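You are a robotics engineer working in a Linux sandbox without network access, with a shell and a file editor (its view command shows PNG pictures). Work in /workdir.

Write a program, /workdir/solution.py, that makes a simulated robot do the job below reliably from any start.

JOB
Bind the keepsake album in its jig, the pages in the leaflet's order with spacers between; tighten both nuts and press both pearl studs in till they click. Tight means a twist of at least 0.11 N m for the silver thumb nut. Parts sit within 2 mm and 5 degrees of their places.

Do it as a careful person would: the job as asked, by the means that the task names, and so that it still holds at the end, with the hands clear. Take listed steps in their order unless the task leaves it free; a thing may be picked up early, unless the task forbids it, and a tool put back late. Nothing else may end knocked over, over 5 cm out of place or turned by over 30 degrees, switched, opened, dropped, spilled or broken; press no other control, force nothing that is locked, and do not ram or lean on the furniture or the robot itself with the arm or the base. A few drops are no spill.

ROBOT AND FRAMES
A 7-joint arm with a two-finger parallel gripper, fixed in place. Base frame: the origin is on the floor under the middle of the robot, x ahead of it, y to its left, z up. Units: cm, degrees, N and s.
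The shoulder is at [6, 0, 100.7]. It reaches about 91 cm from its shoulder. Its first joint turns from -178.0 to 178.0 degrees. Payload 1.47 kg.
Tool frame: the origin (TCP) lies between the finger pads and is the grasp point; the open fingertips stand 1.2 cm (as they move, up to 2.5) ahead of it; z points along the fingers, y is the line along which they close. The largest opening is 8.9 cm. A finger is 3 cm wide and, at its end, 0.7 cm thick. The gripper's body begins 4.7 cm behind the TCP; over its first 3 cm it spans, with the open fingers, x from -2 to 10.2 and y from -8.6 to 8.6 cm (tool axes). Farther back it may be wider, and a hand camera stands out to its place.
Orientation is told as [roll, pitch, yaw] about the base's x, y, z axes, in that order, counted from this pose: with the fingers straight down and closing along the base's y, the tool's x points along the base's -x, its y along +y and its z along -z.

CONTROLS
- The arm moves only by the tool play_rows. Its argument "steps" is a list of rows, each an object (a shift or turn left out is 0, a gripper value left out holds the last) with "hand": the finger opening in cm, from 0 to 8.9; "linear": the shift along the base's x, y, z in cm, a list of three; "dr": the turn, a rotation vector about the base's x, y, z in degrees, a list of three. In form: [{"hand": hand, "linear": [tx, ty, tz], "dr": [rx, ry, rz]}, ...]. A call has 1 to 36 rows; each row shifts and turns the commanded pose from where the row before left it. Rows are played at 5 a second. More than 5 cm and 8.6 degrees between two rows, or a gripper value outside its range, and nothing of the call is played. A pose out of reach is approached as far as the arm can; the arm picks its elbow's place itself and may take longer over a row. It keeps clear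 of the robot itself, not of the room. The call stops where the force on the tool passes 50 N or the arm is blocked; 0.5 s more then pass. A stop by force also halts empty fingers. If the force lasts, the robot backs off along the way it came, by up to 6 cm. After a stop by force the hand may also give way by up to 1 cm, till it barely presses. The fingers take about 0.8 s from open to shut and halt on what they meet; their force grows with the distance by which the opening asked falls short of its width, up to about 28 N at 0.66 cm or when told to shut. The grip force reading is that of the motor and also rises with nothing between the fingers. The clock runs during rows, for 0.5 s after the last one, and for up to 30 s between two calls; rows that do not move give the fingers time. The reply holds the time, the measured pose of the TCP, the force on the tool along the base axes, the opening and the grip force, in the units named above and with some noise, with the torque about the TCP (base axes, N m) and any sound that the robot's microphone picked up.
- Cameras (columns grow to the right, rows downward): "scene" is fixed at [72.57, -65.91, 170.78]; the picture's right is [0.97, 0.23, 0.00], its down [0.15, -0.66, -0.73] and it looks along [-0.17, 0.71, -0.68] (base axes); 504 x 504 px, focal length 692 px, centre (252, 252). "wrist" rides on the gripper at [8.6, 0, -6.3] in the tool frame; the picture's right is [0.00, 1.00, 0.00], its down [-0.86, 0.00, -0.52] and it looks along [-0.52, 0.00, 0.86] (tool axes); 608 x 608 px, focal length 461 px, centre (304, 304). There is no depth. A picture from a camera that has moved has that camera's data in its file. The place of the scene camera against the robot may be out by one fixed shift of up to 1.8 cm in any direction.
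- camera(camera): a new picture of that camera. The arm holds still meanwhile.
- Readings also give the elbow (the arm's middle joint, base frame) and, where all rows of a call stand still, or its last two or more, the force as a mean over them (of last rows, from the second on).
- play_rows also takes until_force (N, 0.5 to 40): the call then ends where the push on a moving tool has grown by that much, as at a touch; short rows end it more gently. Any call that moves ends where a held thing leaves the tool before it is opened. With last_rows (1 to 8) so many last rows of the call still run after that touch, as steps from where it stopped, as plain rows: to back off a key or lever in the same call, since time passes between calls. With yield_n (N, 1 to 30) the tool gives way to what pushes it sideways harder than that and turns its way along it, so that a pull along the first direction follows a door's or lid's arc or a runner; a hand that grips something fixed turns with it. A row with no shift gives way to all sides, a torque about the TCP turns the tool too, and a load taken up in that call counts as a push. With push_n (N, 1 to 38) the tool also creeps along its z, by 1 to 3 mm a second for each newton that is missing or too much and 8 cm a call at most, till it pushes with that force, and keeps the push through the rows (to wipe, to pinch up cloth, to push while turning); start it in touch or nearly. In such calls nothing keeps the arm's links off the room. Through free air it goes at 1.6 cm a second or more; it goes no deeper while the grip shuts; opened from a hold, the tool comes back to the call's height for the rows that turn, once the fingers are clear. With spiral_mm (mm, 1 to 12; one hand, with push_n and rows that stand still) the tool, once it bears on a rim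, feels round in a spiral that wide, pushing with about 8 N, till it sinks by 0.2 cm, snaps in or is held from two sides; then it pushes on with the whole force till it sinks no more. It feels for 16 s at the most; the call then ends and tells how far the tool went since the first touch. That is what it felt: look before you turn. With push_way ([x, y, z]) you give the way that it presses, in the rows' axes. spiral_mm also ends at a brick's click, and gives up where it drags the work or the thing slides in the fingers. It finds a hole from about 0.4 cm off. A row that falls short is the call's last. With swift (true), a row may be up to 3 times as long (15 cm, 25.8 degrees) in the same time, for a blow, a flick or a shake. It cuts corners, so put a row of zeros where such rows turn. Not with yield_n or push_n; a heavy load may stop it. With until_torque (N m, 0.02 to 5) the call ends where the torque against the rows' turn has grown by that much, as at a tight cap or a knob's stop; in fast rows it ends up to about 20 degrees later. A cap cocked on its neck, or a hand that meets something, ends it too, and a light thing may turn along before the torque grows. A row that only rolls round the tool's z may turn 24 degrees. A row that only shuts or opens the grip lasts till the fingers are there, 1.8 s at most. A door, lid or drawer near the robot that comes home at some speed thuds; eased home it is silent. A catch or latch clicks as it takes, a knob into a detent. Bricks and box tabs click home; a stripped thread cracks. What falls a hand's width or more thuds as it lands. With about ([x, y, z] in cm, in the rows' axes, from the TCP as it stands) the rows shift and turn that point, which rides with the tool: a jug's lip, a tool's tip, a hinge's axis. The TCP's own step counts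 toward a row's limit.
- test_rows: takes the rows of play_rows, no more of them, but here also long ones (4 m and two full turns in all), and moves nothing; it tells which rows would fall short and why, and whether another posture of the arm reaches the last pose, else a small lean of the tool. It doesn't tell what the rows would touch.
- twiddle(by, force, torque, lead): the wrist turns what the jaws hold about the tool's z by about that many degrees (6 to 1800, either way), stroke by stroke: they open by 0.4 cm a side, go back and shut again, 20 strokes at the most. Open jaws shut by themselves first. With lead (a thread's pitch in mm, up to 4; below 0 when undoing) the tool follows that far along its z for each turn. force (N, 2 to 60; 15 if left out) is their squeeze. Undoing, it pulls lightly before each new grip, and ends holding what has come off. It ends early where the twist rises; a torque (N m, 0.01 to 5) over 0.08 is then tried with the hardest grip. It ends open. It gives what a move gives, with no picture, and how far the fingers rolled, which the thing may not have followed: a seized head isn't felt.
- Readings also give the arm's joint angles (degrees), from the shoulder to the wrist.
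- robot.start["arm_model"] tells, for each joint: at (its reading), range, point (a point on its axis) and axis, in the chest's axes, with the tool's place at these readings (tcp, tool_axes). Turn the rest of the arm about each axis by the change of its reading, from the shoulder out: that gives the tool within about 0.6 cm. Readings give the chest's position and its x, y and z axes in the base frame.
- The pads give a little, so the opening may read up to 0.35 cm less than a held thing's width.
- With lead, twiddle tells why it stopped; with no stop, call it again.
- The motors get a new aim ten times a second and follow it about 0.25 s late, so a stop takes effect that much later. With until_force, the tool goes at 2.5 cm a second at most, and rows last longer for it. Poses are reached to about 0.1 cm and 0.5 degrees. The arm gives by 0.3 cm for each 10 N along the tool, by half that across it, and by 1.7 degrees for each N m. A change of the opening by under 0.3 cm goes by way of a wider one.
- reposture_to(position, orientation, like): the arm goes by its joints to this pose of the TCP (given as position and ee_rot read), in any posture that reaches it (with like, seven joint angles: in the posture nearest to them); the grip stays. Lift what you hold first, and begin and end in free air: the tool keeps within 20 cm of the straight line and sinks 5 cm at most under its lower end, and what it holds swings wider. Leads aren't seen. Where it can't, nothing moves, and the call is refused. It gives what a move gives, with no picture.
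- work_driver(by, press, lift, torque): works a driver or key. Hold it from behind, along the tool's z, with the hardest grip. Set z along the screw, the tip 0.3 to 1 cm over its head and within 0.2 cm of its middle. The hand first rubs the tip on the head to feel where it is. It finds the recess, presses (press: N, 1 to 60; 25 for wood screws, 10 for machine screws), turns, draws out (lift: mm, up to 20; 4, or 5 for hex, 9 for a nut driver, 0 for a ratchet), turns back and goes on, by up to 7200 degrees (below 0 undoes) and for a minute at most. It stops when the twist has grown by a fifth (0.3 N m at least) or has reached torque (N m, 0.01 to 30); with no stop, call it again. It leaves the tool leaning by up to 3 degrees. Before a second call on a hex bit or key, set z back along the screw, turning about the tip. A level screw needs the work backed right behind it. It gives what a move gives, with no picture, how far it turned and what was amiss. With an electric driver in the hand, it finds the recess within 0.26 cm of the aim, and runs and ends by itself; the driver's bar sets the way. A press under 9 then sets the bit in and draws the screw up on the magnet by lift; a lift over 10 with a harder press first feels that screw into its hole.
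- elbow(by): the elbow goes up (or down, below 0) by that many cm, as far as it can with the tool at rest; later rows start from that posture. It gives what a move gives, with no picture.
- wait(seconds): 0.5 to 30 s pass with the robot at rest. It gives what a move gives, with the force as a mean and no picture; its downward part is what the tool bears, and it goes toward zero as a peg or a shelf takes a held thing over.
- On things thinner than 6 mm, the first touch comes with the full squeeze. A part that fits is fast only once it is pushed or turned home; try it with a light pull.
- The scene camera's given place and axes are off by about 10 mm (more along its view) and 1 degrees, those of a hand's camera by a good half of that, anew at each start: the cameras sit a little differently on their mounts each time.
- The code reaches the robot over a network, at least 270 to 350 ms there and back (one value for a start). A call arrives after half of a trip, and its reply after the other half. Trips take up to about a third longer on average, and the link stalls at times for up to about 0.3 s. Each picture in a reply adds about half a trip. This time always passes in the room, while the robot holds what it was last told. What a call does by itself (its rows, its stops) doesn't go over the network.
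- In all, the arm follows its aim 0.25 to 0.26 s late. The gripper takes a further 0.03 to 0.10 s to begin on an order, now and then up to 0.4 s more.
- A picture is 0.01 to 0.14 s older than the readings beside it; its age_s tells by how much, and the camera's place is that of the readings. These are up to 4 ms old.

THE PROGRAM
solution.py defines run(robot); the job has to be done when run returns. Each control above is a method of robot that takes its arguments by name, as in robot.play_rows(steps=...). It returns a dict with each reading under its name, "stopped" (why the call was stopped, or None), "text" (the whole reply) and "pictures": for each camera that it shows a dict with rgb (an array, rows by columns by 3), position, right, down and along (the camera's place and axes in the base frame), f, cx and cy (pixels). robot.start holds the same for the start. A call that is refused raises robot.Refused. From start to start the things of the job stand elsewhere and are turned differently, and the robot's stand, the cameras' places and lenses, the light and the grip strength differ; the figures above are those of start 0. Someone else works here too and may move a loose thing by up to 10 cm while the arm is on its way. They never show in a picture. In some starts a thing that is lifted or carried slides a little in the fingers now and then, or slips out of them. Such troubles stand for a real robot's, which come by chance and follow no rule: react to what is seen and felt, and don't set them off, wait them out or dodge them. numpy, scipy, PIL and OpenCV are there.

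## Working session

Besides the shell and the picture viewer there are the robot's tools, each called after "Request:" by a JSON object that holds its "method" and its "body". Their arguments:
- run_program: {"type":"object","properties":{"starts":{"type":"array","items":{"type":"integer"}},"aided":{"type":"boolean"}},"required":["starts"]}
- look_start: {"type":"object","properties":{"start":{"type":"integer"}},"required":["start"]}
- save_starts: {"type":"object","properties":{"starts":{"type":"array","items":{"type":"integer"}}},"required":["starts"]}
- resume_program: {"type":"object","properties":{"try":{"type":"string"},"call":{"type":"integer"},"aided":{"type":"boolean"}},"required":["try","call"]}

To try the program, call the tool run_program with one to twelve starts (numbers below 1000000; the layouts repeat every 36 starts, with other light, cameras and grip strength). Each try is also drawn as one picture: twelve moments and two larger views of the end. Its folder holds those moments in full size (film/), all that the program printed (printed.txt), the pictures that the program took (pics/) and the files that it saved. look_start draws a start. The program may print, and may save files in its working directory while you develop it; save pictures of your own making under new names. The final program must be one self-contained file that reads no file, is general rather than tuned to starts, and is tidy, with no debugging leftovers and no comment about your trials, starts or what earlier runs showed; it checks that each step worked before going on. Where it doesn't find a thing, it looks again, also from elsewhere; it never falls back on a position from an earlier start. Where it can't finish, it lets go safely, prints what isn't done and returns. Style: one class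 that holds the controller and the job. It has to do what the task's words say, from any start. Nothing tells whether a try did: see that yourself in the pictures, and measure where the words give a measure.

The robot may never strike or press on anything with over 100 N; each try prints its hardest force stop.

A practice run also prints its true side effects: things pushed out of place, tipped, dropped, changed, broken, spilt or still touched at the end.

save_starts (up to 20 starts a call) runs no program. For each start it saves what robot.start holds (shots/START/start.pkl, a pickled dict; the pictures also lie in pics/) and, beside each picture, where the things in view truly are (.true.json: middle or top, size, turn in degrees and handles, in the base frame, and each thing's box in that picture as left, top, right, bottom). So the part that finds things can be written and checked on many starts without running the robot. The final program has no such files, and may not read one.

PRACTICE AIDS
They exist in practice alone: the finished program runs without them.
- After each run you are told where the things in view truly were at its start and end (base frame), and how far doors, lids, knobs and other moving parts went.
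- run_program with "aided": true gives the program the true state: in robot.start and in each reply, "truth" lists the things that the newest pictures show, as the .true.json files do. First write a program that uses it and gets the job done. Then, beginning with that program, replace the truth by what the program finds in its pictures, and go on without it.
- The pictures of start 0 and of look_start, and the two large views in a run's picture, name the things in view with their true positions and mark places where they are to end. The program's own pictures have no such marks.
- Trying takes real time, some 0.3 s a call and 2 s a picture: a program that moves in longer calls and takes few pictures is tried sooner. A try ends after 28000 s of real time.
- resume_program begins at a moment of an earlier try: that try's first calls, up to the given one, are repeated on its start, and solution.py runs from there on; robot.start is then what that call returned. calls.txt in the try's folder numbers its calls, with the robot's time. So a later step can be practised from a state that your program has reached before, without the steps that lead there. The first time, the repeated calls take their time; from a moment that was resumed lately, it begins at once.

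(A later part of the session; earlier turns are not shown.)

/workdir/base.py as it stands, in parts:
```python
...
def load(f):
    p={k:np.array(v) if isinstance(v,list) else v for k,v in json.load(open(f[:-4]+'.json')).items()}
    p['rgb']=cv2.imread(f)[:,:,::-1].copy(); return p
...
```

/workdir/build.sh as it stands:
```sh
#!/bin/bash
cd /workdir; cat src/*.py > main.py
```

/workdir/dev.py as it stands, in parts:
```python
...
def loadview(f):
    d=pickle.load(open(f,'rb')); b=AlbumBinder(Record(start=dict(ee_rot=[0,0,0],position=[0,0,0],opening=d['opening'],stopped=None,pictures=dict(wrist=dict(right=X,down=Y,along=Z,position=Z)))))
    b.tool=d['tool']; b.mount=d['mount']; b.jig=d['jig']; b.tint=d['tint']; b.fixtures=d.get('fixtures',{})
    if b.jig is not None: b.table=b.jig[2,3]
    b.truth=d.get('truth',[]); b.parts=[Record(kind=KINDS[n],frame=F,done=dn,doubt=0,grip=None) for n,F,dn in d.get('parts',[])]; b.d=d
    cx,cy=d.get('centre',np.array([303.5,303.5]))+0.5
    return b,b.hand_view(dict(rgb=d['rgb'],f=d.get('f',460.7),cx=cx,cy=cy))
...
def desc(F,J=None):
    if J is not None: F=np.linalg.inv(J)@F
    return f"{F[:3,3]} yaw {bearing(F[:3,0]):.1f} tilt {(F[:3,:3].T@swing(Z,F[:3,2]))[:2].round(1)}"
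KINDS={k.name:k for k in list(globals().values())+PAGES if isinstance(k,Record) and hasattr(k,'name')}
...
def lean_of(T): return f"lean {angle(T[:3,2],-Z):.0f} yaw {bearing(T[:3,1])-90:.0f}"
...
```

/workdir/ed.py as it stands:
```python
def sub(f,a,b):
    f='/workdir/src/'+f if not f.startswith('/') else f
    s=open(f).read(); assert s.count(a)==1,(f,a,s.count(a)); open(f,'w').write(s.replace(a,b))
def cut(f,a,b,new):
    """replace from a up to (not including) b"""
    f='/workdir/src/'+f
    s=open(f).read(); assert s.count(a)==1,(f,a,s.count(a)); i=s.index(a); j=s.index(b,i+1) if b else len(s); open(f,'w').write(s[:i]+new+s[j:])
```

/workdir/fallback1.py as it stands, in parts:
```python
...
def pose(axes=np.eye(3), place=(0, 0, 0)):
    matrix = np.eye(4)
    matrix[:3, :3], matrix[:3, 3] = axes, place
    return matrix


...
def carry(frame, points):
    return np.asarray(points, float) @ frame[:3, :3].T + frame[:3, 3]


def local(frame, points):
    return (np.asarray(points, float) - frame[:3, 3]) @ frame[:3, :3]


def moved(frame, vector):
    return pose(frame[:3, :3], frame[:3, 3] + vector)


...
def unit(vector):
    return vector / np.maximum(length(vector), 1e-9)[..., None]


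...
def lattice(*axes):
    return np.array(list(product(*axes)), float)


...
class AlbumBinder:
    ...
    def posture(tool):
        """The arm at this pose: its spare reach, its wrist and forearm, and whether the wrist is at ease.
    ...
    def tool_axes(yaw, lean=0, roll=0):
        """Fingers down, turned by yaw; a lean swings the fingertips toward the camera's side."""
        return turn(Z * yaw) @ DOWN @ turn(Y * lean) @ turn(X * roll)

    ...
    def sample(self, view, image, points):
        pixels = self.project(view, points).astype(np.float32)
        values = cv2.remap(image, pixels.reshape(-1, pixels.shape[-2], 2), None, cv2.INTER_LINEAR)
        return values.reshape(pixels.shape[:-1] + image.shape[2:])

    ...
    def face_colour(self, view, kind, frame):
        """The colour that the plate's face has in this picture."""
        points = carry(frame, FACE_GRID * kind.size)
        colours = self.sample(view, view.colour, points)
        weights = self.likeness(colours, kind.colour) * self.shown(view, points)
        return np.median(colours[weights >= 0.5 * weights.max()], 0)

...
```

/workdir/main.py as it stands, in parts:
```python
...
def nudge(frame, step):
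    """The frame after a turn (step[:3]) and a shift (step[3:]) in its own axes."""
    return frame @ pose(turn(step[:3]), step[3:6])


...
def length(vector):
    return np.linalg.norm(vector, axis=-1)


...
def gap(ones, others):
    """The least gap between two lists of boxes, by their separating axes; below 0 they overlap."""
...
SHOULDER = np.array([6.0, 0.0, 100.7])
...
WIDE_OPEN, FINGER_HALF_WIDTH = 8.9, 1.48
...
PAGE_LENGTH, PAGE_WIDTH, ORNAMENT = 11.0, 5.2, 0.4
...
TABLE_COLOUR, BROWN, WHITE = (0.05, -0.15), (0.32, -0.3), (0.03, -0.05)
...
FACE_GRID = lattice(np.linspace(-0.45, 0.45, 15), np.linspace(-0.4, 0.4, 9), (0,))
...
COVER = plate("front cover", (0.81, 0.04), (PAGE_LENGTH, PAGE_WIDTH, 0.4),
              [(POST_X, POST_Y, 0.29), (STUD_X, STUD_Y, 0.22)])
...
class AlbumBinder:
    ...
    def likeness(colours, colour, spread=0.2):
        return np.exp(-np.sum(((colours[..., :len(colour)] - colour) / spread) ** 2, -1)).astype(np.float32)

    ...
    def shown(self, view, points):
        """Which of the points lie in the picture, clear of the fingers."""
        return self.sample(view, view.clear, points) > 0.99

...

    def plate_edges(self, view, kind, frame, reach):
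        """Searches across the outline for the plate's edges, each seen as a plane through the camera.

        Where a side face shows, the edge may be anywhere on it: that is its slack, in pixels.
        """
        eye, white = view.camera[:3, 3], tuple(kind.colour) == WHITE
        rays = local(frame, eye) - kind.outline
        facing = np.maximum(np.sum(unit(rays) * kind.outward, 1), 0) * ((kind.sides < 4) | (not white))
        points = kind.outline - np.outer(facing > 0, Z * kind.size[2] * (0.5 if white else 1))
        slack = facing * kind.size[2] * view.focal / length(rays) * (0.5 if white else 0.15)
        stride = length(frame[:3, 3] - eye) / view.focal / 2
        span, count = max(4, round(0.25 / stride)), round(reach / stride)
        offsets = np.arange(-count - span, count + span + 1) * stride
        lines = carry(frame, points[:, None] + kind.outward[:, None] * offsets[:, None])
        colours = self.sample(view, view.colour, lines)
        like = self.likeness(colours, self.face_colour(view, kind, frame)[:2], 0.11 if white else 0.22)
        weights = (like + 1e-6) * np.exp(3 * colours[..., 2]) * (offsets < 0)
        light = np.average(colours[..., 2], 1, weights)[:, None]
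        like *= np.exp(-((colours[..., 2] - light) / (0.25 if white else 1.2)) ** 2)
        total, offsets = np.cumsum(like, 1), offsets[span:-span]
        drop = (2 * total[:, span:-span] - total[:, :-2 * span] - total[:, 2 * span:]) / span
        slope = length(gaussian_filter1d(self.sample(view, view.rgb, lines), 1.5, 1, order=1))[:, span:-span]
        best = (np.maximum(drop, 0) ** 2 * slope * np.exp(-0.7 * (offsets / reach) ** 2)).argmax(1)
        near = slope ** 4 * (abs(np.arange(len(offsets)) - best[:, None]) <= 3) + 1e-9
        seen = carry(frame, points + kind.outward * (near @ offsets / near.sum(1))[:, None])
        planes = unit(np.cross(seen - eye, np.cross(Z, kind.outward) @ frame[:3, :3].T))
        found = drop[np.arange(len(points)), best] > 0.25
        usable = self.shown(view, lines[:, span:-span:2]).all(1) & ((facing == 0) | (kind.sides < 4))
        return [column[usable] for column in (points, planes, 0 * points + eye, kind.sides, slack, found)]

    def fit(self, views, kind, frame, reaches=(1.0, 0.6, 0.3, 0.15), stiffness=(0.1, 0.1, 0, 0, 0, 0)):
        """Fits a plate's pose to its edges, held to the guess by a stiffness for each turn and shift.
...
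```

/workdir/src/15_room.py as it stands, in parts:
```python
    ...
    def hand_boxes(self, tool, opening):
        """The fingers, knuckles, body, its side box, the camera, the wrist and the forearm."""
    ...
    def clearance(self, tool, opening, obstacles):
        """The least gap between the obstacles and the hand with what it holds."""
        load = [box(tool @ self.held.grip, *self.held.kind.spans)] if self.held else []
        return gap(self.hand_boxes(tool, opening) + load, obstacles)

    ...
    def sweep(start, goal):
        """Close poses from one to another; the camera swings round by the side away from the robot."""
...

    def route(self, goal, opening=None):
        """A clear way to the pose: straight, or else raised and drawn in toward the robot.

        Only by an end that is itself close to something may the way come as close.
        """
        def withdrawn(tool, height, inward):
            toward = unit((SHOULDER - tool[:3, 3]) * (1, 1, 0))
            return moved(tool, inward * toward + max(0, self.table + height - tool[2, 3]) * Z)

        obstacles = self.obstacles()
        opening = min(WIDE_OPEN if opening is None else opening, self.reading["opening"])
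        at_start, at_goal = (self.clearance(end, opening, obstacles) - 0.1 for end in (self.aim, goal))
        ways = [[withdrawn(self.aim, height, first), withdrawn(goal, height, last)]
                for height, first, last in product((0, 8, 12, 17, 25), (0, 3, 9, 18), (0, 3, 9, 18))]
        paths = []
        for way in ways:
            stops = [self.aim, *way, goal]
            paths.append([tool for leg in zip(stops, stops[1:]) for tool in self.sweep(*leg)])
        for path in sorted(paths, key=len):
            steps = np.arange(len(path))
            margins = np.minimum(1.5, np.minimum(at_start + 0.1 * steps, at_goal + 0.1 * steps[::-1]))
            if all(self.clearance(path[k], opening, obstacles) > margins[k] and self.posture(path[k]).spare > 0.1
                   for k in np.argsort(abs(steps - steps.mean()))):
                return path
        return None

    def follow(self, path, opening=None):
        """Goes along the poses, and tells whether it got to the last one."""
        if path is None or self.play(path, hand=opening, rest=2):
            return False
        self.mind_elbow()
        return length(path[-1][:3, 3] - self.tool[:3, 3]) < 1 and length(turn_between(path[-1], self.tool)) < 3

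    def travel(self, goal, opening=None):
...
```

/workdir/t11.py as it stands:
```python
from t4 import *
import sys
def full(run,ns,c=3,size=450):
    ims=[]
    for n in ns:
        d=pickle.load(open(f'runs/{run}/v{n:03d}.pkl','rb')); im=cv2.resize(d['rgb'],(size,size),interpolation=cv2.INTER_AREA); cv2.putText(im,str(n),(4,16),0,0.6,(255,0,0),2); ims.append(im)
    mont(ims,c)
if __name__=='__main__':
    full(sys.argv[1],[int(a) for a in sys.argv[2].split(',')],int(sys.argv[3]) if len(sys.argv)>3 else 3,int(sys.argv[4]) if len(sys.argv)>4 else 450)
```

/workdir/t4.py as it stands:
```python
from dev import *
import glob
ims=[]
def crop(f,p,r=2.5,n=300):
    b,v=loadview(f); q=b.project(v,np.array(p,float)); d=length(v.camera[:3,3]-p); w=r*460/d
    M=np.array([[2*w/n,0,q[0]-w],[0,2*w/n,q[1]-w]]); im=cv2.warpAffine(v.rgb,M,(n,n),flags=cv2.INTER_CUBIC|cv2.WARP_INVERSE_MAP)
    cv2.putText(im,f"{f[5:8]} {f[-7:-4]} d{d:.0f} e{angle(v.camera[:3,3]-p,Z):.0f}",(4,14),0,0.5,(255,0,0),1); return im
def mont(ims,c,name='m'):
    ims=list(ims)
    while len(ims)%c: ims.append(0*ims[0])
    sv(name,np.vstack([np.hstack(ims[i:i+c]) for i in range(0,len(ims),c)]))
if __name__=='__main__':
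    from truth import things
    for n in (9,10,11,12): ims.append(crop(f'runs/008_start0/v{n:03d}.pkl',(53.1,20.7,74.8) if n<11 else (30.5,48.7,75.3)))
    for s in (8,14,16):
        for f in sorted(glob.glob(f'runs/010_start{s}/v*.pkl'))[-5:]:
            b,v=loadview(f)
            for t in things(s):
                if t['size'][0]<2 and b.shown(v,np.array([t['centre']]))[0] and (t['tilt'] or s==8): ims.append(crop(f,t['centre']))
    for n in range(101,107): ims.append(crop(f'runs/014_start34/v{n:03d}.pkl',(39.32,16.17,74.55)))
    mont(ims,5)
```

Request:
{"method": "run_program", "body": {"starts": [1003,1004], "aided": true}}

```text
start 1003: the program ran to its end; ended at 1433 s after 516 calls; force stops 0; side effects: album stud is still touched; picture: runs/043_start1003/film.png
truly, at the start (base frame, cm): spacer strip middle [41.4, 30.5, 75.8], turned -45.0 degrees; pink page middle [83.8, -0.1, 75.9], turned -42.0 degrees; spacer strip middle [44.2, 33.3, 75.8], turned -45.0 degrees; yellow page middle [79.2, 15.1, 75.9], turned -42.0 degrees; spacer strip middle [47.0, 36.1, 75.8], turned -45.0 degrees; green page middle [78.4, -6.2, 75.9], turned -42.0 degrees; spacer strip middle [49.8, 39.0, 75.8], turned -45.0 degrees; blue page middle [73.8, 9.0, 75.9], turned -42.0 degrees; spacer strip middle [52.7, 41.8, 75.8], turned -45.0 degrees; purple page middle [68.3, 2.9, 75.9], turned -42.0 degrees; spacer strip middle [55.5, 44.6, 75.8], turned -45.0 degrees; front cover middle [56.9, 20.6, 74.2], turned -11.0 degrees; silver thumb nut middle [46.3, 22.7, 74.5], turned -81.0 degrees; pearl stud middle [62.5, 59.0, 74.8], turned -91.0 degrees; silver thumb nut middle [32.2, 32.7, 74.5], turned 162.0 degrees; pearl stud middle [31.3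, 41.7, 74.8], turned 67.0 degrees
truly, at the end (base frame, cm): front cover middle [62.9, 28.8, 78.7], turned -45.0 degrees; silver thumb nut middle [66.8, 27.6, 79.4], turned 119.0 degrees; pearl stud middle [62.5, 59.0, 77.7], turned -91.0 degrees; spacer rest middle [46.2, 39.7, 74.8], turned -45.0 degrees; album leaflet middle [79.2, 40.7, 87.3], turned -45.0 degrees
Stopped, since there was no room to put the pearl stud down. Not done: pressing in the studs, seating the album in its jig.
The hand could not be cleared, since there was no room to put the pearl stud down.
t 1432.3

start 1004: the program ran to its end; ended at 1033 s after 405 calls; force stops 0; side effects: none; picture: runs/043_start1004/film.png
truly, at the start (base frame, cm): spacer strip middle [26.1, 23.5, 75.8], turned -37.0 degrees; pink page middle [69.5, -6.3, 75.9], turned -48.0 degrees; spacer strip middle [28.5, 26.7, 75.8], turned -37.0 degrees; yellow page middle [66.6, 9.4, 75.9], turned -48.0 degrees; spacer strip middle [30.9, 29.8, 75.8], turned -37.0 degrees; green page middle [63.4, -11.7, 75.9], turned -48.0 degrees; spacer strip middle [33.4, 33.0, 75.8], turned -37.0 degrees; blue page middle [60.5, 3.9, 75.9], turned -48.0 degrees; spacer strip middle [35.8, 36.2, 75.8], turned -37.0 degrees; purple page middle [54.4, -1.6, 75.9], turned -48.0 degrees; spacer strip middle [38.2, 39.4, 75.8], turned -37.0 degrees; front cover middle [41.5, 12.5, 74.2], turned -166.0 degrees; silver thumb nut middle [45.9, 53.3, 74.5], turned -2.0 degrees; pearl stud middle [42.5, 51.5, 74.8], turned -129.0 degrees; silver thumb nut middle [35.4, 20.3, 74.5], turned -112.0 degrees; pearl stud middle [46.6, 31.5, 74.8], turned 144.0 degrees
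truly, at the end (base frame, cm): pink page middle [48.8, 21.7, 75.7], turned -45.0 degrees; yellow page middle [48.8, 21.7, 76.3], turned -45.0 degrees; green page middle [48.8, 21.7, 77.0], turned -45.0 degrees; blue page middle [48.8, 21.7, 77.6], turned -45.0 degrees; purple page middle [48.8, 21.7, 78.2], turned -45.0 degrees; front cover middle [48.8, 21.7, 78.7], turned -45.0 degrees; silver thumb nut middle [47.6, 25.5, 79.4], turned 161.0 degrees; pearl stud middle [46.6, 31.5, 74.8], turned 144.0 degrees; back cover middle [48.8, 21.7, 77.2], turned -45.0 degrees; spacer rest middle [29.7, 33.3, 74.8], turned -37.0 degrees; album leaflet middle [64.3, 34.3, 87.3], turned -44.0 degrees
Stopped, since the album could not be looked at. Not done: tightening the nuts, pressing in the studs, seating the album in its jig.
t 1033.2
```

```bash
cd /workdir && grep -v -E "measure_grip: True|ease_to" runs/043_start1003/steps.txt | tail -42 | sed 's/  */ /g' | cut -c1-170; echo; tail -12 runs/043_start1004/steps.txt | sed 's/  */ /g' | cut -c1-170; grep -c NONE runs/043_start1004/steps.txt
```

```text
674 v55 examine: True front cover [ -0.57 -11.85 0.46] yaw 89.5 tilt [-0.1 0.1]
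695 v56 grip_at: True front cover [ -0.61 -11.8 0.44] yaw 89.5 tilt [-0.1 -0.1] lean 0 yaw 45 d0.35 o5.22 [ 0.01 -0.02 1.95] pitch -0.2 roll -0.3
732 v58 on_posts: front cover [-0. -0.04 0.12] yaw -0.0 tilt [-0.8 0.1] [0.92 0.96 0.92 1. 0.91]
741 v60 view_album: [-0.07 0.02 4.96] yaw -0.1 tilt [0. 0.1]
760 v61 go_home: [ 36. -14. -2. 117. -1. 78. -102.]
769 v62 examine: True thumb nut [-24.53 -18.81 0.65] yaw 45.0 tilt [-0. -0.]
791 v63 grip_at: True thumb nut [-24.53 -18.81 0.65] yaw 45.0 tilt [-0. -0.] lean 0 yaw -165 d0.60 o1.72 [-0.08 0.02 2.18] pitch 0.1 roll -0.0
818 v66 insert: True thumb nut mouth [-3.65 1.97 5.78] foot [-3.61 2.05 5.39]
892 twiddle [-3.51 1.98 8.12] fingers rolled: 1090.0 | strokes: 7
961 twiddle [-3.56 1.98 7.9 ] fingers rolled: 1080.0 | strokes: 7
997 twiddle [-3.55 2.03 7.96] fingers rolled: 184.0 | strokes: 4 | stopped: the twist at the wrist rose to the torque asked for
1000 v66 tighten: True [-3.5 2.11 12. ] joints allow a turn about the tool's z of: [180.0, -210.0]
1013 v68 view_album: [-0.02 0.11 4.99] yaw -0.6 tilt [-3.2 -0.2]
1025 v70 examine: True thumb nut [ -7.53 -15.89 0.65] yaw 45.0 tilt [0. 0.]
1047 v71 grip_at: True thumb nut [ -7.53 -15.89 0.65] yaw 45.0 tilt [0. 0.] lean 0 yaw -105 d0.60 o1.76 [ 0.08 -0.02 2.16] pitch -0.0 roll -0.2
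1072 v74 insert: True thumb nut mouth [3.64 1.99 5.77] foot [3.68 2.04 5.37]
1146 twiddle [3.64 2. 8.12] fingers rolled: 1090.0 | strokes: 7
1214 twiddle [3.64 2.03 8.01] fingers rolled: 1080.0 | strokes: 7
1240 twiddle [3.64 1.99 7.98] fingers rolled: 108.0 | strokes: 3 | stopped: the twist at the wrist rose to the torque asked for
1243 v74 tighten: True [ 3.59 2.02 11.98] joints allow a turn about the tool's z of: [110.0, -270.0]
1268 twiddle [-3.63 1.97 7.94] fingers rolled: 21.0 | strokes: 2 | stopped: the twist at the wrist rose to the torque asked for
1271 v74 tighten: True [-3.64 2.08 11.91] joints allow a turn about the tool's z of: [180.0, -210.0]
1294 twiddle [3.57 2. 7.97] fingers rolled: 22.0 | strokes: 2 | stopped: the twist at the wrist rose to the torque asked for
1298 v74 tighten: True [ 3.62 1.92 12.05] joints allow a turn about the tool's z of: [170.0, -210.0]
1311 v76 view_album: [-0.05 0.14 4.98] yaw 0.1 tilt [-3.4 0.2]
1325 v78 examine: True pearl stud [-31.54 -13.12 0.75] yaw 45.0 tilt [-0. -0.]
1350 v79 grip_at: True pearl stud [-31.54 -13.12 0.75] yaw 45.0 tilt [-0. -0.] lean 0 yaw -165 d0.32 o1.46 [-0.11 -0.01 2.3 ] pitch -0.0 roll -0.0
1377.0 HEARD snap
1377 v82 insert: True pearl stud mouth [-3.95 -0.76 5.04] foot [-3.97 -0.72 4.71]
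1393 v84 view_album: [-0.06 0.1 4.97] yaw -0.0 tilt [-3.4 0.1]
1402 v86 examine: True pearl stud [-21.7 21.16 0.75] yaw 45.0 tilt [-0. 0.]
1402 v86 pick: None pearl stud [-21.7 21.16 0.75] yaw 45.0 tilt [-0. 0.]
1402 v86 route: NONE to [-22.68 20.18 8.77] lean 56 yaw -180 from [-28.17 13.96 9.62]
1432 v87 grip_at: True pearl stud [-21.7 21.16 0.75] yaw 45.0 tilt [-0. 0.] lean 56 yaw -180 d0.44 o1.48 [-0.84 0.07 2.25] pitch 55.9 roll 0.1
1432 v88 route: NONE to [ 0.66 -11.18 5.73] lean 55 yaw -105 from [-22.69 20.28 5.82]
1432 v88 route: NONE to [ 1.16 -10.69 5.73] lean 55 yaw -75 from [-22.69 20.28 5.82]
1432 v88 route: NONE to [ -1.34 -11.18 5.73] lean 55 yaw -105 from [-22.69 20.28 5.82]
1432 v88 route: NONE to [-20.73 22.11 5.58] lean 55 yaw -0 from [-22.69 20.28 5.82]
1432 v88 route: NONE to [ 0.66 -11.18 5.73] lean 55 yaw -105 from [-22.69 20.28 5.82]
1432 v88 route: NONE to [ 1.16 -10.69 5.73] lean 55 yaw -75 from [-22.69 20.28 5.82]
1432 v88 route: NONE to [ -1.34 -11.18 5.73] lean 55 yaw -105 from [-22.69 20.28 5.82]
1432 v88 route: NONE to [-20.73 22.11 5.58] lean 55 yaw -0 from [-22.69 20.28 5.82]

996 v72 route: NONE to [-14.28 0.93 18.12] lean 50 yaw -195 from [-24.27 20.39 7.8 ]
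996 v72 route: NONE to [ 6.36 -12.5 18.12] lean 50 yaw -75 from [-24.27 20.39 7.8 ]
996 v72 route: NONE to [-7.83 2.59 22.55] lean 0 yaw -135 from [-24.27 20.39 7.8 ]
996 v72 route: NONE to [-5.58 6.14 22.55] lean 0 yaw -165 from [-24.27 20.39 7.8 ]
996 v72 route: NONE to [-8. -1.61 22.55] lean 0 yaw -105 from [-24.27 20.39 7.8 ]
996 v72 route: NONE to [-1.86 8.09 22.55] lean 0 yaw -195 from [-24.27 20.39 7.8 ]
996 v72 route: NONE to [-6.05 -5.33 22.55] lean 0 yaw -75 from [-24.27 20.39 7.8 ]
996 v72 route: NONE to [ 0.22 -15.84 15.85] lean 60 yaw -105 from [-24.27 20.39 7.8 ]
996 v72 route: NONE to [-16.1 -0.13 15.85] lean 60 yaw -195 from [-24.27 20.39 7.8 ]
996 v72 route: NONE to [ 8.18 -13.55 15.85] lean 60 yaw -75 from [-24.27 20.39 7.8 ]
996 v72 route: NONE to [-21.27 -0.87 22. ] lean 10 yaw -75 from [-24.27 20.39 7.8 ]
1033 v72 go_home: [ 37. -14. -3. 117. -1. 78. -101.]
183
```

```bash
cd /workdir && grep -n -E "front cover|put_down|measure_grip" runs/043_start1003/steps.txt | tail -14 | sed 's/  */ /g' | cut -c1-190; grep calibrate runs/043_start1003/steps.txt; python -c "
import cv2,numpy as np
ims=[cv2.imread(f'runs/042_start1003/pics/{n}_wrist.png') for n in (308,316)]
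cv2.imwrite('v/m.png',np.hstack(ims))"
```

```text
45:631 v51 grip_at: True front cover [ 0.03 -11.96 0.48] yaw 89.9 tilt [-0. -0.2] lean 0 yaw -135 d0.35 o5.23 [-0.1 -0.04 1.89] pitch -0.1 roll -0.2
46:636 v52 measure_grip: False [-0.1 -0.04 1.89] pitch -0.1 roll -0.2 (array([0.83, 0.33, 0. , 0.29]), np.float64(0.03))
48:650 v52 put_down: [ -0.07 -11.82 7.41] lean 0 yaw -135
49:653 v53 examine: True front cover [ -0.08 -11.95 0.44] yaw 90.1 tilt [-0.1 0. ]
50:671 v54 grip_at: False front cover [ -0.19 -12.06 1.5 ] yaw 90.0 tilt [-0.2 -0. ] lean 0 yaw -135 d0.35 o5.85 [-0.16 -0.07 2.34] pitch 0.1 roll -0.1
51:671 v54 pick: False front cover [ -0.19 -12.06 1.5 ] yaw 90.0 tilt [-0.2 -0. ]
52:674 v55 examine: True front cover [ -0.57 -11.85 0.46] yaw 89.5 tilt [-0.1 0.1]
53:695 v56 grip_at: True front cover [ -0.61 -11.8 0.44] yaw 89.5 tilt [-0.1 -0.1] lean 0 yaw 45 d0.35 o5.22 [ 0.01 -0.02 1.95] pitch -0.2 roll -0.3
54:708 v57 measure_grip: True [0.06 0.03 1.94] pitch -0.2 roll -0.2 (array([1. , 1. , 1. , 0.92, 0.88]), np.float64(-0.03))
55:732 v58 on_posts: front cover [-0. -0.04 0.12] yaw -0.0 tilt [-0.8 0.1] [0.92 0.96 0.92 1. 0.91]
60:798 v64 measure_grip: True [-0.04 0.02 2.14] pitch 0.7 roll -0.0 (array([0.82, 1. , 0.92, 0.92]), np.float64(0.0))
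71:1051 v72 measure_grip: True [0.1 0.03 2.1 ] pitch 0.4 roll 0.0 (array([1. , 1. , 0.92, 0.85]), np.float64(0.0))
86:1356 v80 measure_grip: True [-0.06 0.02 2.24] pitch 2.0 roll -0.0 (array([1. , 0.91]), np.float64(0.0))
96:1432 v88 measure_grip: True [-0.71 0.02 2.16] pitch 54.6 roll -0.0 (array([1., 1., 1., 1.]), np.float64(0.01))
37 v8 calibrate: True [62.84 28.64 74.01] yaw -45.0 tilt [0. 0.] mount [-0.12 -0.48  0.93] [ 0.55  0.15 -0.89][ WARN:0@0.010] global loadsave.cpp:275 findDecoder imread_('runs/042_start1003/pics/308_wrist.png'): can't open/read file: check file path/integrity
[ WARN:0@0.010] global loadsave.cpp:275 findDecoder imread_('runs/042_start1003/pics/316_wrist.png'): can't open/read file: check file path/integrity
Traceback (most recent call last):
  File "<string>", line 4, in <module>
    cv2.imwrite('v/m.png',np.hstack(ims))
    ~~~~~~~~~~~^^^^^^^^^^^^^^^^^^^^^^^^^^
cv2.error: OpenCV(4.12.0) :-1: error: (-5:Bad argument) in function 'imwrite'
> Overload resolution failed:
>  - img data type = object is not supported
>  - Expected Ptr<cv::UMat> for argument 'img'
```

View /workdir/v/m.png

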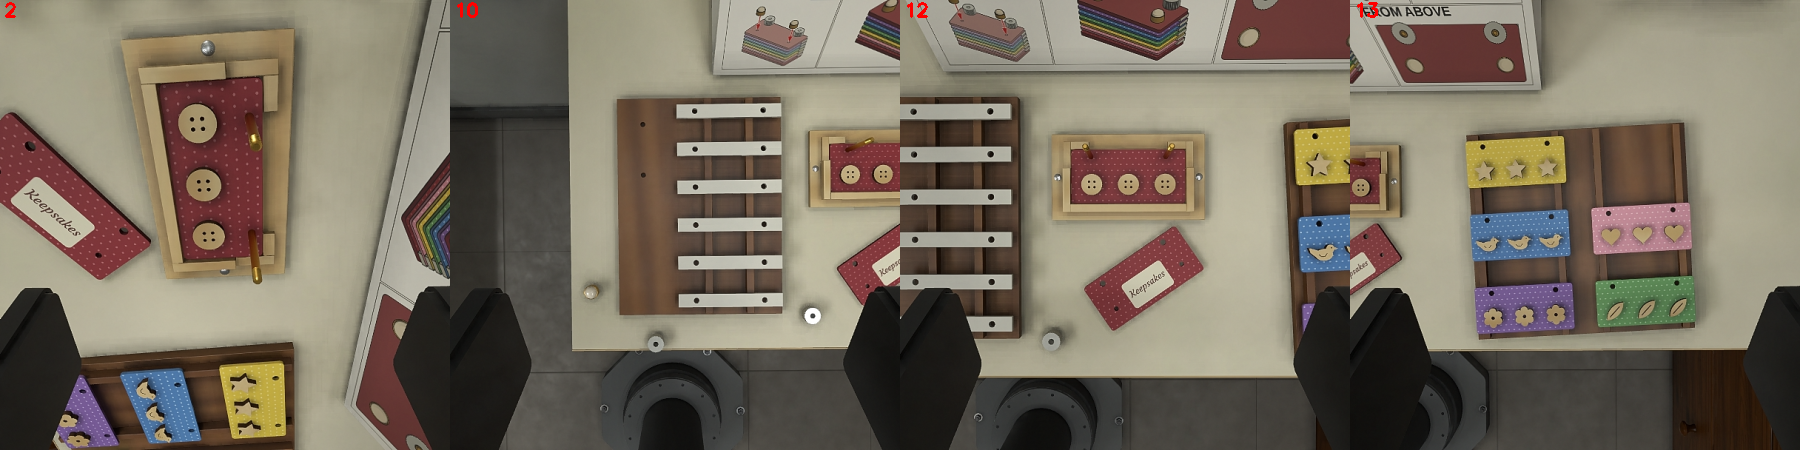

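```bash
cd /workdir && sed -n 36,48p runs/043_start1003/steps.txt | sed 's/  */ /g' | cut -c1-190; python t11.py 043_start1003 52,54,57 3 600
```

```text
533 v44 on_posts: purple page [-0.06 -0.02 0.12] yaw -0.0 tilt [-0. -0.2] [0.92 1. 0.92 0.83 1. ]
552 v45 grip_at: True spacer [-16.45 6.11 2.1 ] yaw -0.1 tilt [ 0.7 -0.3] lean 0 yaw -225 d0.55 o1.38 [-0.02 0.05 1.97] pitch 0.0 roll 0.7
555 v46 measure_grip: True [-0.01 0.03 2. ] pitch 0.3 roll 0.7 (array([1., 1., 1., 1., 1.]), np.float64(-0.33))
577 v47 on_posts: spacer [0.06 0.02 0.13] yaw 0.4 tilt [0. 0.] [0.92 1. 1. 1. 0.75]
594 v48 grip_at: True front cover [ 1.5 -9.91 0.48] yaw 34.4 tilt [-0. -0.3] lean 0 yaw -191 d0.35 o5.22 [-0.09 -0. 1.84] pitch 0.1 roll 0.2
597 v49 measure_grip: False [-0.09 -0. 1.84] pitch 0.1 roll 0.2 (array([0.82, 0.33, 0. , 0.29]), np.float64(0.07))
608 v49 ease_to: stopped at [0.02 0.03 0.07] F [-0.3, -0.7, -0.1] stopped in row 6: the force on the tool 
612 v49 put_down: [ 0.09 -11.93 7.35] lean 0 yaw -135
615 v50 examine: True front cover [ 0.03 -11.97 0.43] yaw 90.0 tilt [-0.2 0.3]
631 v51 grip_at: True front cover [ 0.03 -11.96 0.48] yaw 89.9 tilt [-0. -0.2] lean 0 yaw -135 d0.35 o5.23 [-0.1 -0.04 1.89] pitch -0.1 roll -0.2
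636 v52 measure_grip: False [-0.1 -0.04 1.89] pitch -0.1 roll -0.2 (array([0.83, 0.33, 0. , 0.29]), np.float64(0.03))
646 v52 ease_to: stopped at [-0.1 0.09 0.05] F [0.0, -0.4, 0.7] stopped in row 6: the force on the tool 
650 v52 put_down: [ -0.07 -11.82 7.41] lean 0 yaw -135
```

View /workdir/v/m.png

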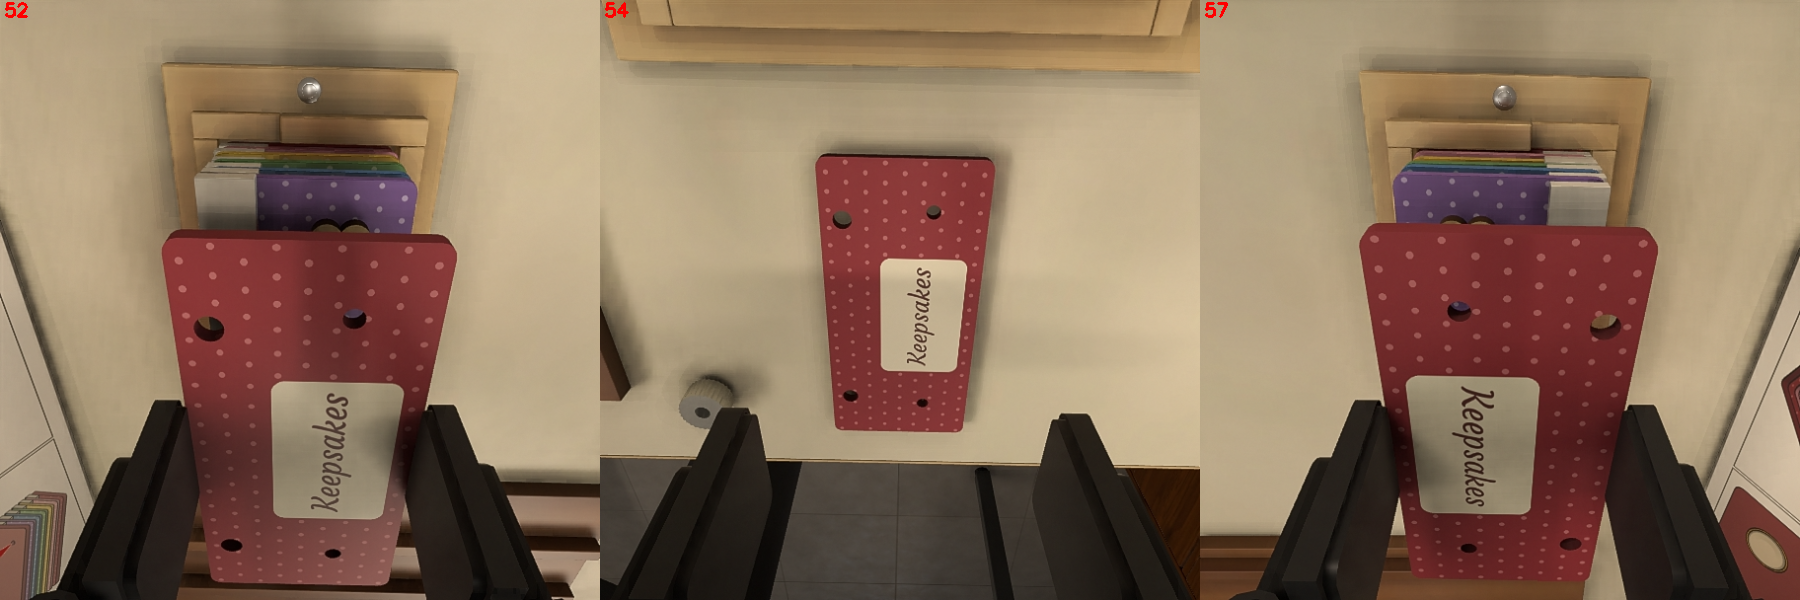

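```bash
cd /workdir && cat > t40.py <<'E'
from dev import *
b,v=loadview('runs/043_start1003/v052.pkl'); k,g=b.d['held']; F=b.tool@g
pts=carry(F,lattice(np.linspace(-5.2,5.2,9),(-2.3,1.0,2.3),(0,)))
print(b.face_colour(v,COVER,F)); print(b.sample(v,v.colour,pts).reshape(9,-1))
pts=carry(F,lattice((-5.8,-6.2,5.8,6.2),(-2.3,1.0,2.3),(0,)))
print(b.sample(v,v.colour,pts).reshape(4,-1))
E
python t40.py; ls runs | wc -l; du -sh runs; df -h . | tail -1
```

```text
[0.78 0.04 3.94]
[[ 0.36 -0.02  4.56  0.54 -0.01  4.21  0.63  0.01  4.11]
 [ 0.37 -0.01  4.52  0.53 -0.02  4.14  0.65  0.01  4.04]
 [ 0.35 -0.02  4.48  0.53  0.    4.06  0.65  0.02  3.94]
 [ 0.29 -0.03  4.38  0.53 -0.    4.01  0.52 -0.    3.94]
 [ 0.44 -0.03  3.29  0.55 -0.    3.9   0.57 -0.    3.63]
 [ 0.92  0.04  2.94  0.64  0.02  3.99  0.66 -0.01  3.78]
 [ 0.83  0.04  3.75  0.74  0.04  4.07  0.81  0.03  3.99]
 [ 0.69  0.03  4.15  0.79  0.03  4.08  0.71  0.04  4.27]
 [ 0.76  0.04  4.13  0.8   0.04  4.06  0.85  0.05  4.07]]
[[ 0.35 -0.35  3.69  0.35 -0.32  3.83  0.38 -0.43  3.79]
 [ 0.13 -0.11  4.7   0.24 -0.2   4.34  0.29 -0.26  4.23]
 [ 0.05 -0.15  5.1   0.07 -0.12  3.98  0.09 -0.19  4.74]
 [ 0.05 -0.15  5.09  0.05 -0.09  4.78  0.08 -0.18  4.73]]
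133
7.5G	runs
/dev/vda        252G  9.0G   73G  12% /
```

```bash
cd /workdir && cp main.py old_main.py && cat > e1.py <<'E'
from ed import *
sub('src/35_plates.py','''    def plate_edges(self, view, kind, frame, reach):''','''    def edge_colours(self, view, kind, frame):
        """The colour of the plate's face by each point of its outline; glare may pale it in places."""
        colour, points = self.face_colour(view, kind, frame)[:2], FACE_GRID * kind.size
        tone, seen = colour - WHITE, self.sample(view, view.colour, carry(frame, points))[:, :2] - WHITE
        depth = np.clip(seen @ tone / (tone @ tone + 1e-6), 0.4, 1) if kind.width == PAGE_WIDTH else 1.0
        weights = self.likeness(seen - np.outer(depth, tone), (0, 0), 0.1) * self.shown(view, carry(frame, points))
        weights = weights * np.exp(-(length(kind.outline[:, None] - points) / 1.3) ** 2)
        return WHITE + np.outer(((weights * depth).sum(1) + 0.01) / (weights.sum(1) + 0.01), tone)

    def plate_edges(self, view, kind, frame, reach):''')
sub('src/35_plates.py','''        like = self.likeness(colours, self.face_colour(view, kind, frame)[:2], 0.11 if white else 0.22)
''','''        amiss = colours[..., :2] - self.edge_colours(view, kind, frame)[:, None]
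        like = self.likeness(amiss, (0, 0), 0.11 if white else 0.22)
''')
E
python e1.py; ./build.sh; cat > t41.py <<'E'
from dev import *
import old_main, glob, sys, collections
rng=np.random.default_rng(1)
res=collections.defaultdict(list)
fs=sorted(glob.glob('runs/039*/v*.pkl')+glob.glob('runs/043*/v*.pkl')+glob.glob('runs/037*/v*.pkl'))
for f in fs:
    d=pickle.load(open(f,'rb'))
    if d['jig'] is None: continue
    held=d['held'] and KINDS[d['held'][0]].width==PAGE_WIDTH
    if not held and rng.random()>0.08: continue
    b,v=loadview(f); o=copy.copy(b); o.__class__=old_main.AlbumBinder
    if held:
        k=KINDS[d['held'][0]]; F=b.tool@d['held'][1]
        r=[c.fit([v],k,F,(0.8,0.5,0.25,0.12),(0.1,0.05,0,0,0,0)) for c in (o,b)]
        res['held'].append((r[0][1],r[1][1],length((r[0][0]-r[1][0])[:3,3])))
        if min(r[0][1],r[1][1])<0.8 or res['held'][-1][2]>0.06: print(f[5:],k.name,np.round(res['held'][-1],2))
    else:
        for p in b.parts:
            if p.kind.width==PAGE_WIDTH and not p.done and b.shown(v,carry(p.frame,p.kind.outline)).all():
                F=nudge(p.frame,rng.normal(size=6)*(2,2,3,.3,.3,.3))
                r=[c.fit([v],p.kind,F) for c in (o,b)]
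                res['lying'].append((r[0][1],r[1][1],length((r[0][0]-r[1][0])[:3,3])))
                if abs(r[0][1]-r[1][1])>0.15: print(f[5:],p.kind.name,'lying',np.round(res['lying'][-1],2))
for k,a in res.items(): a=np.array(a); print(k,len(a),a.mean(0),np.median(a,0),(a[:,:2]<0.7).sum(0))
E
time python t41.py
```

```text
037_start110/v045.pkl purple page [0. 0. 0.]
037_start110/v049.pkl purple page [0. 0. 0.]
037_start139/v049.pkl front cover [0.74 0.74 0.  ]
039_start168/v025.pkl yellow page [0. 0. 0.]
043_start1003/v049.pkl front cover [0. 0. 0.]
043_start1003/v052.pkl front cover [0. 0. 0.]
lying 49 [0.97 0.97 0.  ] [0.99 0.99 0.  ] [0 0]
held 168 [0.92 0.92 0.  ] [0.95 0.95 0.  ] [5 5]Traceback (most recent call last):
  File "/workdir/e1.py", line 2, in <module>
    sub('src/35_plates.py','''    def plate_edges(self, view, kind, frame, reach):''','''    def edge_colours(self, view, kind, frame):
    ~~~^^^^^^^^^^^^^^^^^^^^^^^^^^^^^^^^^^^^^^^^^^^^^^^^^^^^^^^^^^^^^^^^^^^^^^^^^^^^^^^^^^^^^^^^^^^^^^^^^^^^^^^^^^^^^^^^^^^^^^^^^^^^^^^^
            """The colour of the plate's face by each point of its outline; glare may pale it in places."""
            ^^^^^^^^^^^^^^^^^^^^^^^^^^^^^^^^^^^^^^^^^^^^^^^^^^^^^^^^^^^^^^^^^^^^^^^^^^^^^^^^^^^^^^^^^^^^^^^
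    ...<6 lines>...
    
    
        def plate_edges(self, view, kind, frame, reach):''')
        ^^^^^^^^^^^^^^^^^^^^^^^^^^^^^^^^^^^^^^^^^^^^^^^^^^^^
  File "/workdir/ed.py", line 3, in sub
    s=open(f).read(); assert s.count(a)==1,(f,a,s.count(a)); open(f,'w').write(s.replace(a,b))
      ~~~~^^^
FileNotFoundError: [Errno 2] No such file or directory: '/workdir/src/src/35_plates.py'

real	0m19.002s
user	0m14.872s
sys	0m2.163s
```

```bash
cd /workdir && cat ed.py; sed -i "s#'src/#'#" e1.py && python e1.py && ./build.sh && python t41.py
```

```text
def sub(f,a,b):
    f='/workdir/src/'+f if not f.startswith('/') else f
    s=open(f).read(); assert s.count(a)==1,(f,a,s.count(a)); open(f,'w').write(s.replace(a,b))
def cut(f,a,b,new):
    """replace from a up to (not including) b"""
    f='/workdir/src/'+f
    s=open(f).read(); assert s.count(a)==1,(f,a,s.count(a)); i=s.index(a); j=s.index(b,i+1) if b else len(s); open(f,'w').write(s[:i]+new+s[j:])
037_start110/v045.pkl purple page [0.   0.   2.92]
037_start110/v049.pkl purple page [0.   0.   3.48]
037_start139/v049.pkl front cover [0.74 1.   0.  ]
039_start168/v025.pkl yellow page [ 0.    0.   10.01]
043_start1003/v049.pkl front cover [0. 1. 0.]
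043_start1003/v052.pkl front cover [0. 1. 0.]
lying 49 [0.97 0.97 0.  ] [0.99 0.99 0.  ] [0 0]
held 168 [0.92 0.94 0.1 ] [0.95 0.97 0.  ] [5 3]
```

```bash
cd /workdir && cat > e1.py <<'E'
from ed import *
cut('15_room.py','    def route(self','    def follow(self','''    def route(self, goal, opening=None):
        """A clear way to the pose: straight, or raised and drawn in toward the robot, or stepping aside first.

        Only by an end that is itself close to something may the way come as close.
        """
        def room(tool):
            return self.clearance(tool, opening, obstacles) if self.posture(tool).spare > 0.1 else -np.inf

        def aside(tool):
            ways = lattice((-4, 0, 4), (-4, 0), (0, 3)) @ self.jig[:3, :3].T
            return moved(tool, max(ways, key=lambda way: room(moved(tool, way)) + room(moved(tool, way / 2))))

        def withdrawn(tool, height, inward):
            toward = unit((SHOULDER - tool[:3, 3]) * (1, 1, 0))
            return moved(tool, inward * toward + max(0, self.table + height - tool[2, 3]) * Z)

        obstacles = self.obstacles()
        opening = min(WIDE_OPEN if opening is None else opening, self.reading["opening"])
        at_start, at_goal = (self.clearance(end, opening, obstacles) - 0.1 for end in (self.aim, goal))
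        for step_aside, wanted in ((False, 1.5), (True, 1.5), (True, 0.7)):
            leaving, arriving = ([self.aim, aside(self.aim)], [aside(goal), goal]) if step_aside else ([self.aim], [goal])
            paths = []
            for height, first, last in product((0, 8, 12, 17, 25), (0, 3, 9, 18), (0, 3, 9, 18)):
                stops = [*leaving, withdrawn(leaving[-1], height, first), withdrawn(arriving[0], height, last), *arriving]
                paths.append([tool for leg in zip(stops, stops[1:]) for tool in self.sweep(*leg)])
            for path in sorted(paths, key=len):
                steps = np.arange(len(path))
                margins = np.minimum(wanted, np.minimum(at_start + 0.1 * steps, at_goal + 0.1 * steps[::-1]))
                if all(room(path[k]) > margins[k] for k in np.argsort(abs(steps - steps.mean()))):
                    return path
        return None

''')
E
python e1.py; ./build.sh; cat > t42.py <<'E'
from dev import *
import time
for f in ('043_start1003/v088','043_start1004/v072'):
    b,v=loadview(f'runs/{f}.pkl'); b.aim=b.tool; b.album=b.jig
    if b.d['held']:
        k=KINDS[b.d['held'][0]]; p=min(b.parts,key=lambda p:length((p.frame-b.tool)[:3,3])); p.grip=b.d['held'][1]; b.held=p
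    o=b.reading['opening']; print(f,local(b.jig,b.tool[:3,3]),lean_of(b.tool),b.posture(b.tool).spare,{n:round(b.clearance(b.tool,o,s),2) for n,s in b.fixtures.items()})
    print([round(gap([h],b.fixtures['leaflet']),1) for h in b.hand_boxes(b.tool,o)], desc(b.fixtures['leaflet'][0],b.jig)[:40])
    for goal in (pose(b.tool_axes(-105,55),carry(b.jig,(0.66,-11.18,5.73))),pose(b.tool_axes(-135,0),carry(b.jig,(-7.8,2.6,22.5)))):
        t=time.time(); p=b.route(goal); print(time.time()-t,p and len(p))
        if p: print(np.array([[*local(b.jig,q[:3,3]),b.clearance(q,o,b.obstacles())] for q in p[:12]]).T)
E
python t42.py; grep -B8 -m1 NONE runs/043_start1004/steps.txt | cut -c1-170
```

```text
043_start1003/v088 [-22.72  20.24   5.68] lean 56 yaw -180 2.5989884836945762 {'table': np.float64(2.97), 'jig': np.float64(16.82), 'posts': np.float64(20.77), 'leaflet': np.float64(1.39), 'spacer rest': np.float64(5.88), 'page rest': np.float64(35.04)}
[np.float64(3.0), np.float64(1.5), np.float64(4.0), np.float64(1.9), np.float64(5.4), np.float64(2.2), np.float64(2.9), np.float64(5.2), np.float64(9.9), np.float64(1.4), np.float64(12.3), np.float64(12.1)] [ 2.96 26.06  8.44] yaw 0.1 tilt [1254.2
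1.9926609992980957 32
[[-22.72 -22.72 -22.72 -22.72 -22.72 -22.72 -22.72 -21.42 -20.12 -18.82 -17.53 -16.23]
 [ 20.24  20.24  20.24  20.24  20.24  20.24  20.24  18.49  16.75  15.    13.26  11.51]
 [  8.44  11.2   13.96  16.72  19.48  22.24  25.    25.    25.    25.    25.    25.  ]
 [  1.5    1.51   1.51   1.52   1.53   2.05   2.85   3.22   3.8    5.19   6.71   8.2 ]]
1.0715935230255127 21
[[-22.72 -22.72 -22.72 -22.72 -22.72 -22.72 -22.72 -21.57 -20.43 -19.28 -18.13 -16.98]
 [ 20.24  20.24  20.24  20.24  20.24  20.24  20.24  18.88  17.52  16.17  14.81  13.45]
 [  8.44  11.2   13.96  16.72  19.48  22.24  25.    25.    25.    25.    25.    25.  ]
 [  1.5    1.51   1.51   1.52   1.53   2.05   2.85   3.12   3.35   4.15   5.25   6.38]]
043_start1004/v072 [-24.39  20.39   5.87] lean 10 yaw -75 3.1521426317440486 {'table': np.float64(3.18), 'jig': np.float64(18.33), 'posts': np.float64(22.41), 'leaflet': np.float64(0.7), 'spacer rest': np.float64(9.5), 'page rest': np.float64(36.76)}
[np.float64(4.7), np.float64(2.8), np.float64(4.9), np.float64(2.7), np.float64(5.3), np.float64(2.2), np.float64(1.6), np.float64(0.7), np.float64(0.7), np.float64(6.9), np.float64(1.6), np.float64(6.1)] [ 2.23 26.11  8.45] yaw 0.2 tilt [1254.5
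1.6014149188995361 22
[[-25.72 -27.06 -28.39 -28.39 -26.6  -24.81 -23.02 -21.23 -19.44 -17.65 -15.87 -14.08]
 [ 19.06  17.73  16.39  16.39  14.14  11.88   9.63   7.37   5.12   2.86   0.61  -1.65]
 [  6.87   7.87   8.87   8.87   8.86   8.85   8.84   8.83   8.82   8.81   8.8    8.79]
 [  2.04   3.39   4.73   4.73   3.5    2.37   3.09   3.82   4.49   4.19   4.06   4.03]]
1.5926623344421387 20
[[-25.72 -27.06 -28.39 -28.39 -26.34 -24.29 -22.24 -20.19 -18.14 -16.1  -14.05 -12.  ]
 [ 19.06  17.73  16.39  16.39  14.91  13.43  11.95  10.46   8.98   7.5    6.01   4.53]
 [  6.87   7.87   8.87   8.87  10.26  11.64  13.03  14.41  15.8   17.19  18.57  19.96]
 [  2.04   3.39   4.73   4.73   3.21   2.26   2.37   3.53   4.52   3.24   5.07   6.98]]
756 v67 ease_to: stopped at [-0.02  0.06 -0.39] F [-0.3, -0.3, -0.1] stopped in row 6: the force on the tool 
756 v67 insert: True thumb nut mouth [-3.67  2.12  5.69] foot [-3.7   2.05  5.3 ]
829 twiddle [-3.61  2.05  8.08] fingers rolled: 1070.0 | strokes: 7
896 twiddle [-3.56  2.09  7.76] fingers rolled: 1080.0 | strokes: 7
923 twiddle [-3.52  2.04  7.72] fingers rolled: 146.0 | strokes: 3 | stopped: the twist at the wrist rose to the torque asked for
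926 v67 tighten: True [-3.57  2.08 11.79] joints allow a turn about the tool's z of: [90.0, -270.0]
936 v69 view_album: [-0.08  0.17  4.97] yaw -0.2 tilt [-2.9 -0.9]
946 v71 examine: True thumb nut [-24.34  20.52   0.65] yaw 44.9 tilt [-0.  0.]
946 v71 route: NONE to [-24.23  20.46   8.82] lean 10 yaw -75 from [-32.98  18.72   8.17]
```

```bash
cd /workdir && for r in 209 212 213; do echo == $r; tac runs/041_start$r/steps.txt | grep -m1 -B14 DROP | tac | sed 's/  */ /g' | cut -c1-175; done
```

```text
== 209
754 DROP spacer 8/10 [-2.96 2.47 9.96] yaw 0.4 tilt [ 0.1 -0.1]
772 v63 on_posts: spacer False [0. 0. 0. 0. 0.]
784 v65 lose: spacer was [-2.93 2.47 1.5 ] now [[-2.8, 6.0, 0.3]]
784 v65 examine: False spacer [-2.93 2.47 1.5 ] yaw 0.4 tilt [ 0.1 -0.2]
784 v65 pick: None spacer [-2.78 5.97 0.34] yaw 2.7 tilt [18.1 -0.6]
797 v66 examine: True spacer [-2.81 6.04 0.36] yaw 2.7 tilt [ 4.8 -0.6]
797 v66 pick: None spacer [-2.81 6.04 0.36] yaw 2.7 tilt [ 4.8 -0.6]
818 v68 examine: True pearl stud [-10.87 5.68 0.75] yaw 44.9 tilt [-0. -0.]
818 v68 pick: None spacer [-2.81 6.04 0.36] yaw 2.7 tilt [ 4.8 -0.6]
818 v68 pick: None spacer [-2.81 6.04 0.36] yaw 2.7 tilt [ 4.8 -0.6]
847 v69 lose: spacer was [-2.81 6.04 0.36] now [[-2.8, 6.0, 0.4]]
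847 v69 pick: None spacer [-2.79 5.98 0.36] yaw 2.7 tilt [ 1.4 -0. ]
862 v70 examine: True spacer [-2.81 6.03 0.38] yaw 2.7 tilt [ 1.3 -0.4]
894 v71 ease_to: stopped at [0.07 0.09 0.32] F [-0.1, -0.3, 0.3] stopped in row 6: the force on the tool 
898 v71 grip_at: False spacer [-2.78 6. 0.4 ] yaw 2.7 tilt [2.8 0.5] lean 37 yaw -222 d0.14 o2.1 
== 212
619 DROP spacer 3/5 [-0.83 3.71 9.41] yaw 4.9 tilt [-0.3 0.3]
633 v53 on_posts: spacer False [0.08 0. 0. 0.33 0.25]
639 v55 lose: spacer was [-0.9 3.68 1.5 ] now [[-0.3, 4.1, 1.1]]
639 v55 examine: False spacer [-0.9 3.68 1.5 ] yaw 4.9 tilt [-0.3 0.3]
639 v55 pick: None spacer [-0.28 4.05 1.11] yaw -1.0 tilt [28.7 -1.3]
654 v56 examine: True spacer [-0.27 4.07 1.11] yaw -1.0 tilt [25.5 -0.8]
654 v56 pick: None spacer [-0.27 4.07 1.11] yaw -1.0 tilt [25.5 -0.8]
673 v58 examine: True pearl stud [-8.49 5.57 0.75] yaw 45.0 tilt [-0. 0.]
673 v58 pick: None spacer [-0.27 4.07 1.11] yaw -1.0 tilt [25.5 -0.8]
673 v58 pick: None spacer [-0.27 4.07 1.11] yaw -1.0 tilt [25.5 -0.8]
715 v58 drag: True [-0.27 4.07 1.11] yaw -1.0 tilt [25.5 -0.8] lean 15 yaw -135 end [2.54 5.34 8.49]
721 v59 lose: spacer was [-0.27 4.07 1.11] now [[1.3, 4.1, 1.1]]
721 v59 pick: None spacer [1.32 4.14 1.07] yaw 0.1 tilt [28.6 0.5]
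737 v60 examine: True spacer [1.34 4.17 1.06] yaw 0.1 tilt [24.6 0.1]
737 v60 pick: None spacer [1.34 4.17 1.06] yaw 0.1 tilt [24.6 0.1]
== 213
242 DROP yellow page 7/9 [ 2.02 -3.02 7.07] yaw -1.2 tilt [-0. -0.1]
259 v26 on_posts: yellow page False []
264 v27 examine: True yellow page [ 1.93 -4.18 1.26] yaw -0.2 tilt [23.3 0.6]
264 v27 pick: None yellow page [ 1.93 -4.18 1.26] yaw -0.2 tilt [23.3 0.6]
264 v27 pick: None yellow page [ 1.93 -4.18 1.26] yaw -0.2 tilt [23.3 0.6]
295 v27 ease_to: stopped at [0. 0.07 0.35] F [0.5, 0.2, -0.7] stopped in row 4: the force on the tool 
301 v27 drag: True [ 1.93 -4.18 1.26] yaw -0.2 tilt [23.3 0.6] lean 15 yaw -225 end [ 2.75 -7.2 8.42]
307 v28 lose: yellow page was [ 1.93 -4.18 1.26] now [[2.0, -5.3, 1.0]]
307 v28 pick: None yellow page [ 1.96 -5.31 0.98] yaw -0.0 tilt [17.4 -0.1]
326 v29 examine: True yellow page [ 1.97 -5.3 1.01] yaw 0.1 tilt [16.7 0.1]
326 v29 pick: None yellow page [ 1.97 -5.3 1.01] yaw 0.1 tilt [16.7 0.1]
346 v31 examine: True thumb nut [-5.26 -8.58 0.65] yaw 45.0 tilt [-0. -0.]
346 v31 pick: None yellow page [ 1.97 -5.3 1.01] yaw 0.1 tilt [16.7 0.1]
346 v31 pick: None yellow page [ 1.97 -5.3 1.01] yaw 0.1 tilt [16.7 0.1]
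384 v31 ease_to: stopped at [-0.02 0.01 0.36] F [0.2, -0.5, 0.1] stopped in row 4: the force on the tool 
```

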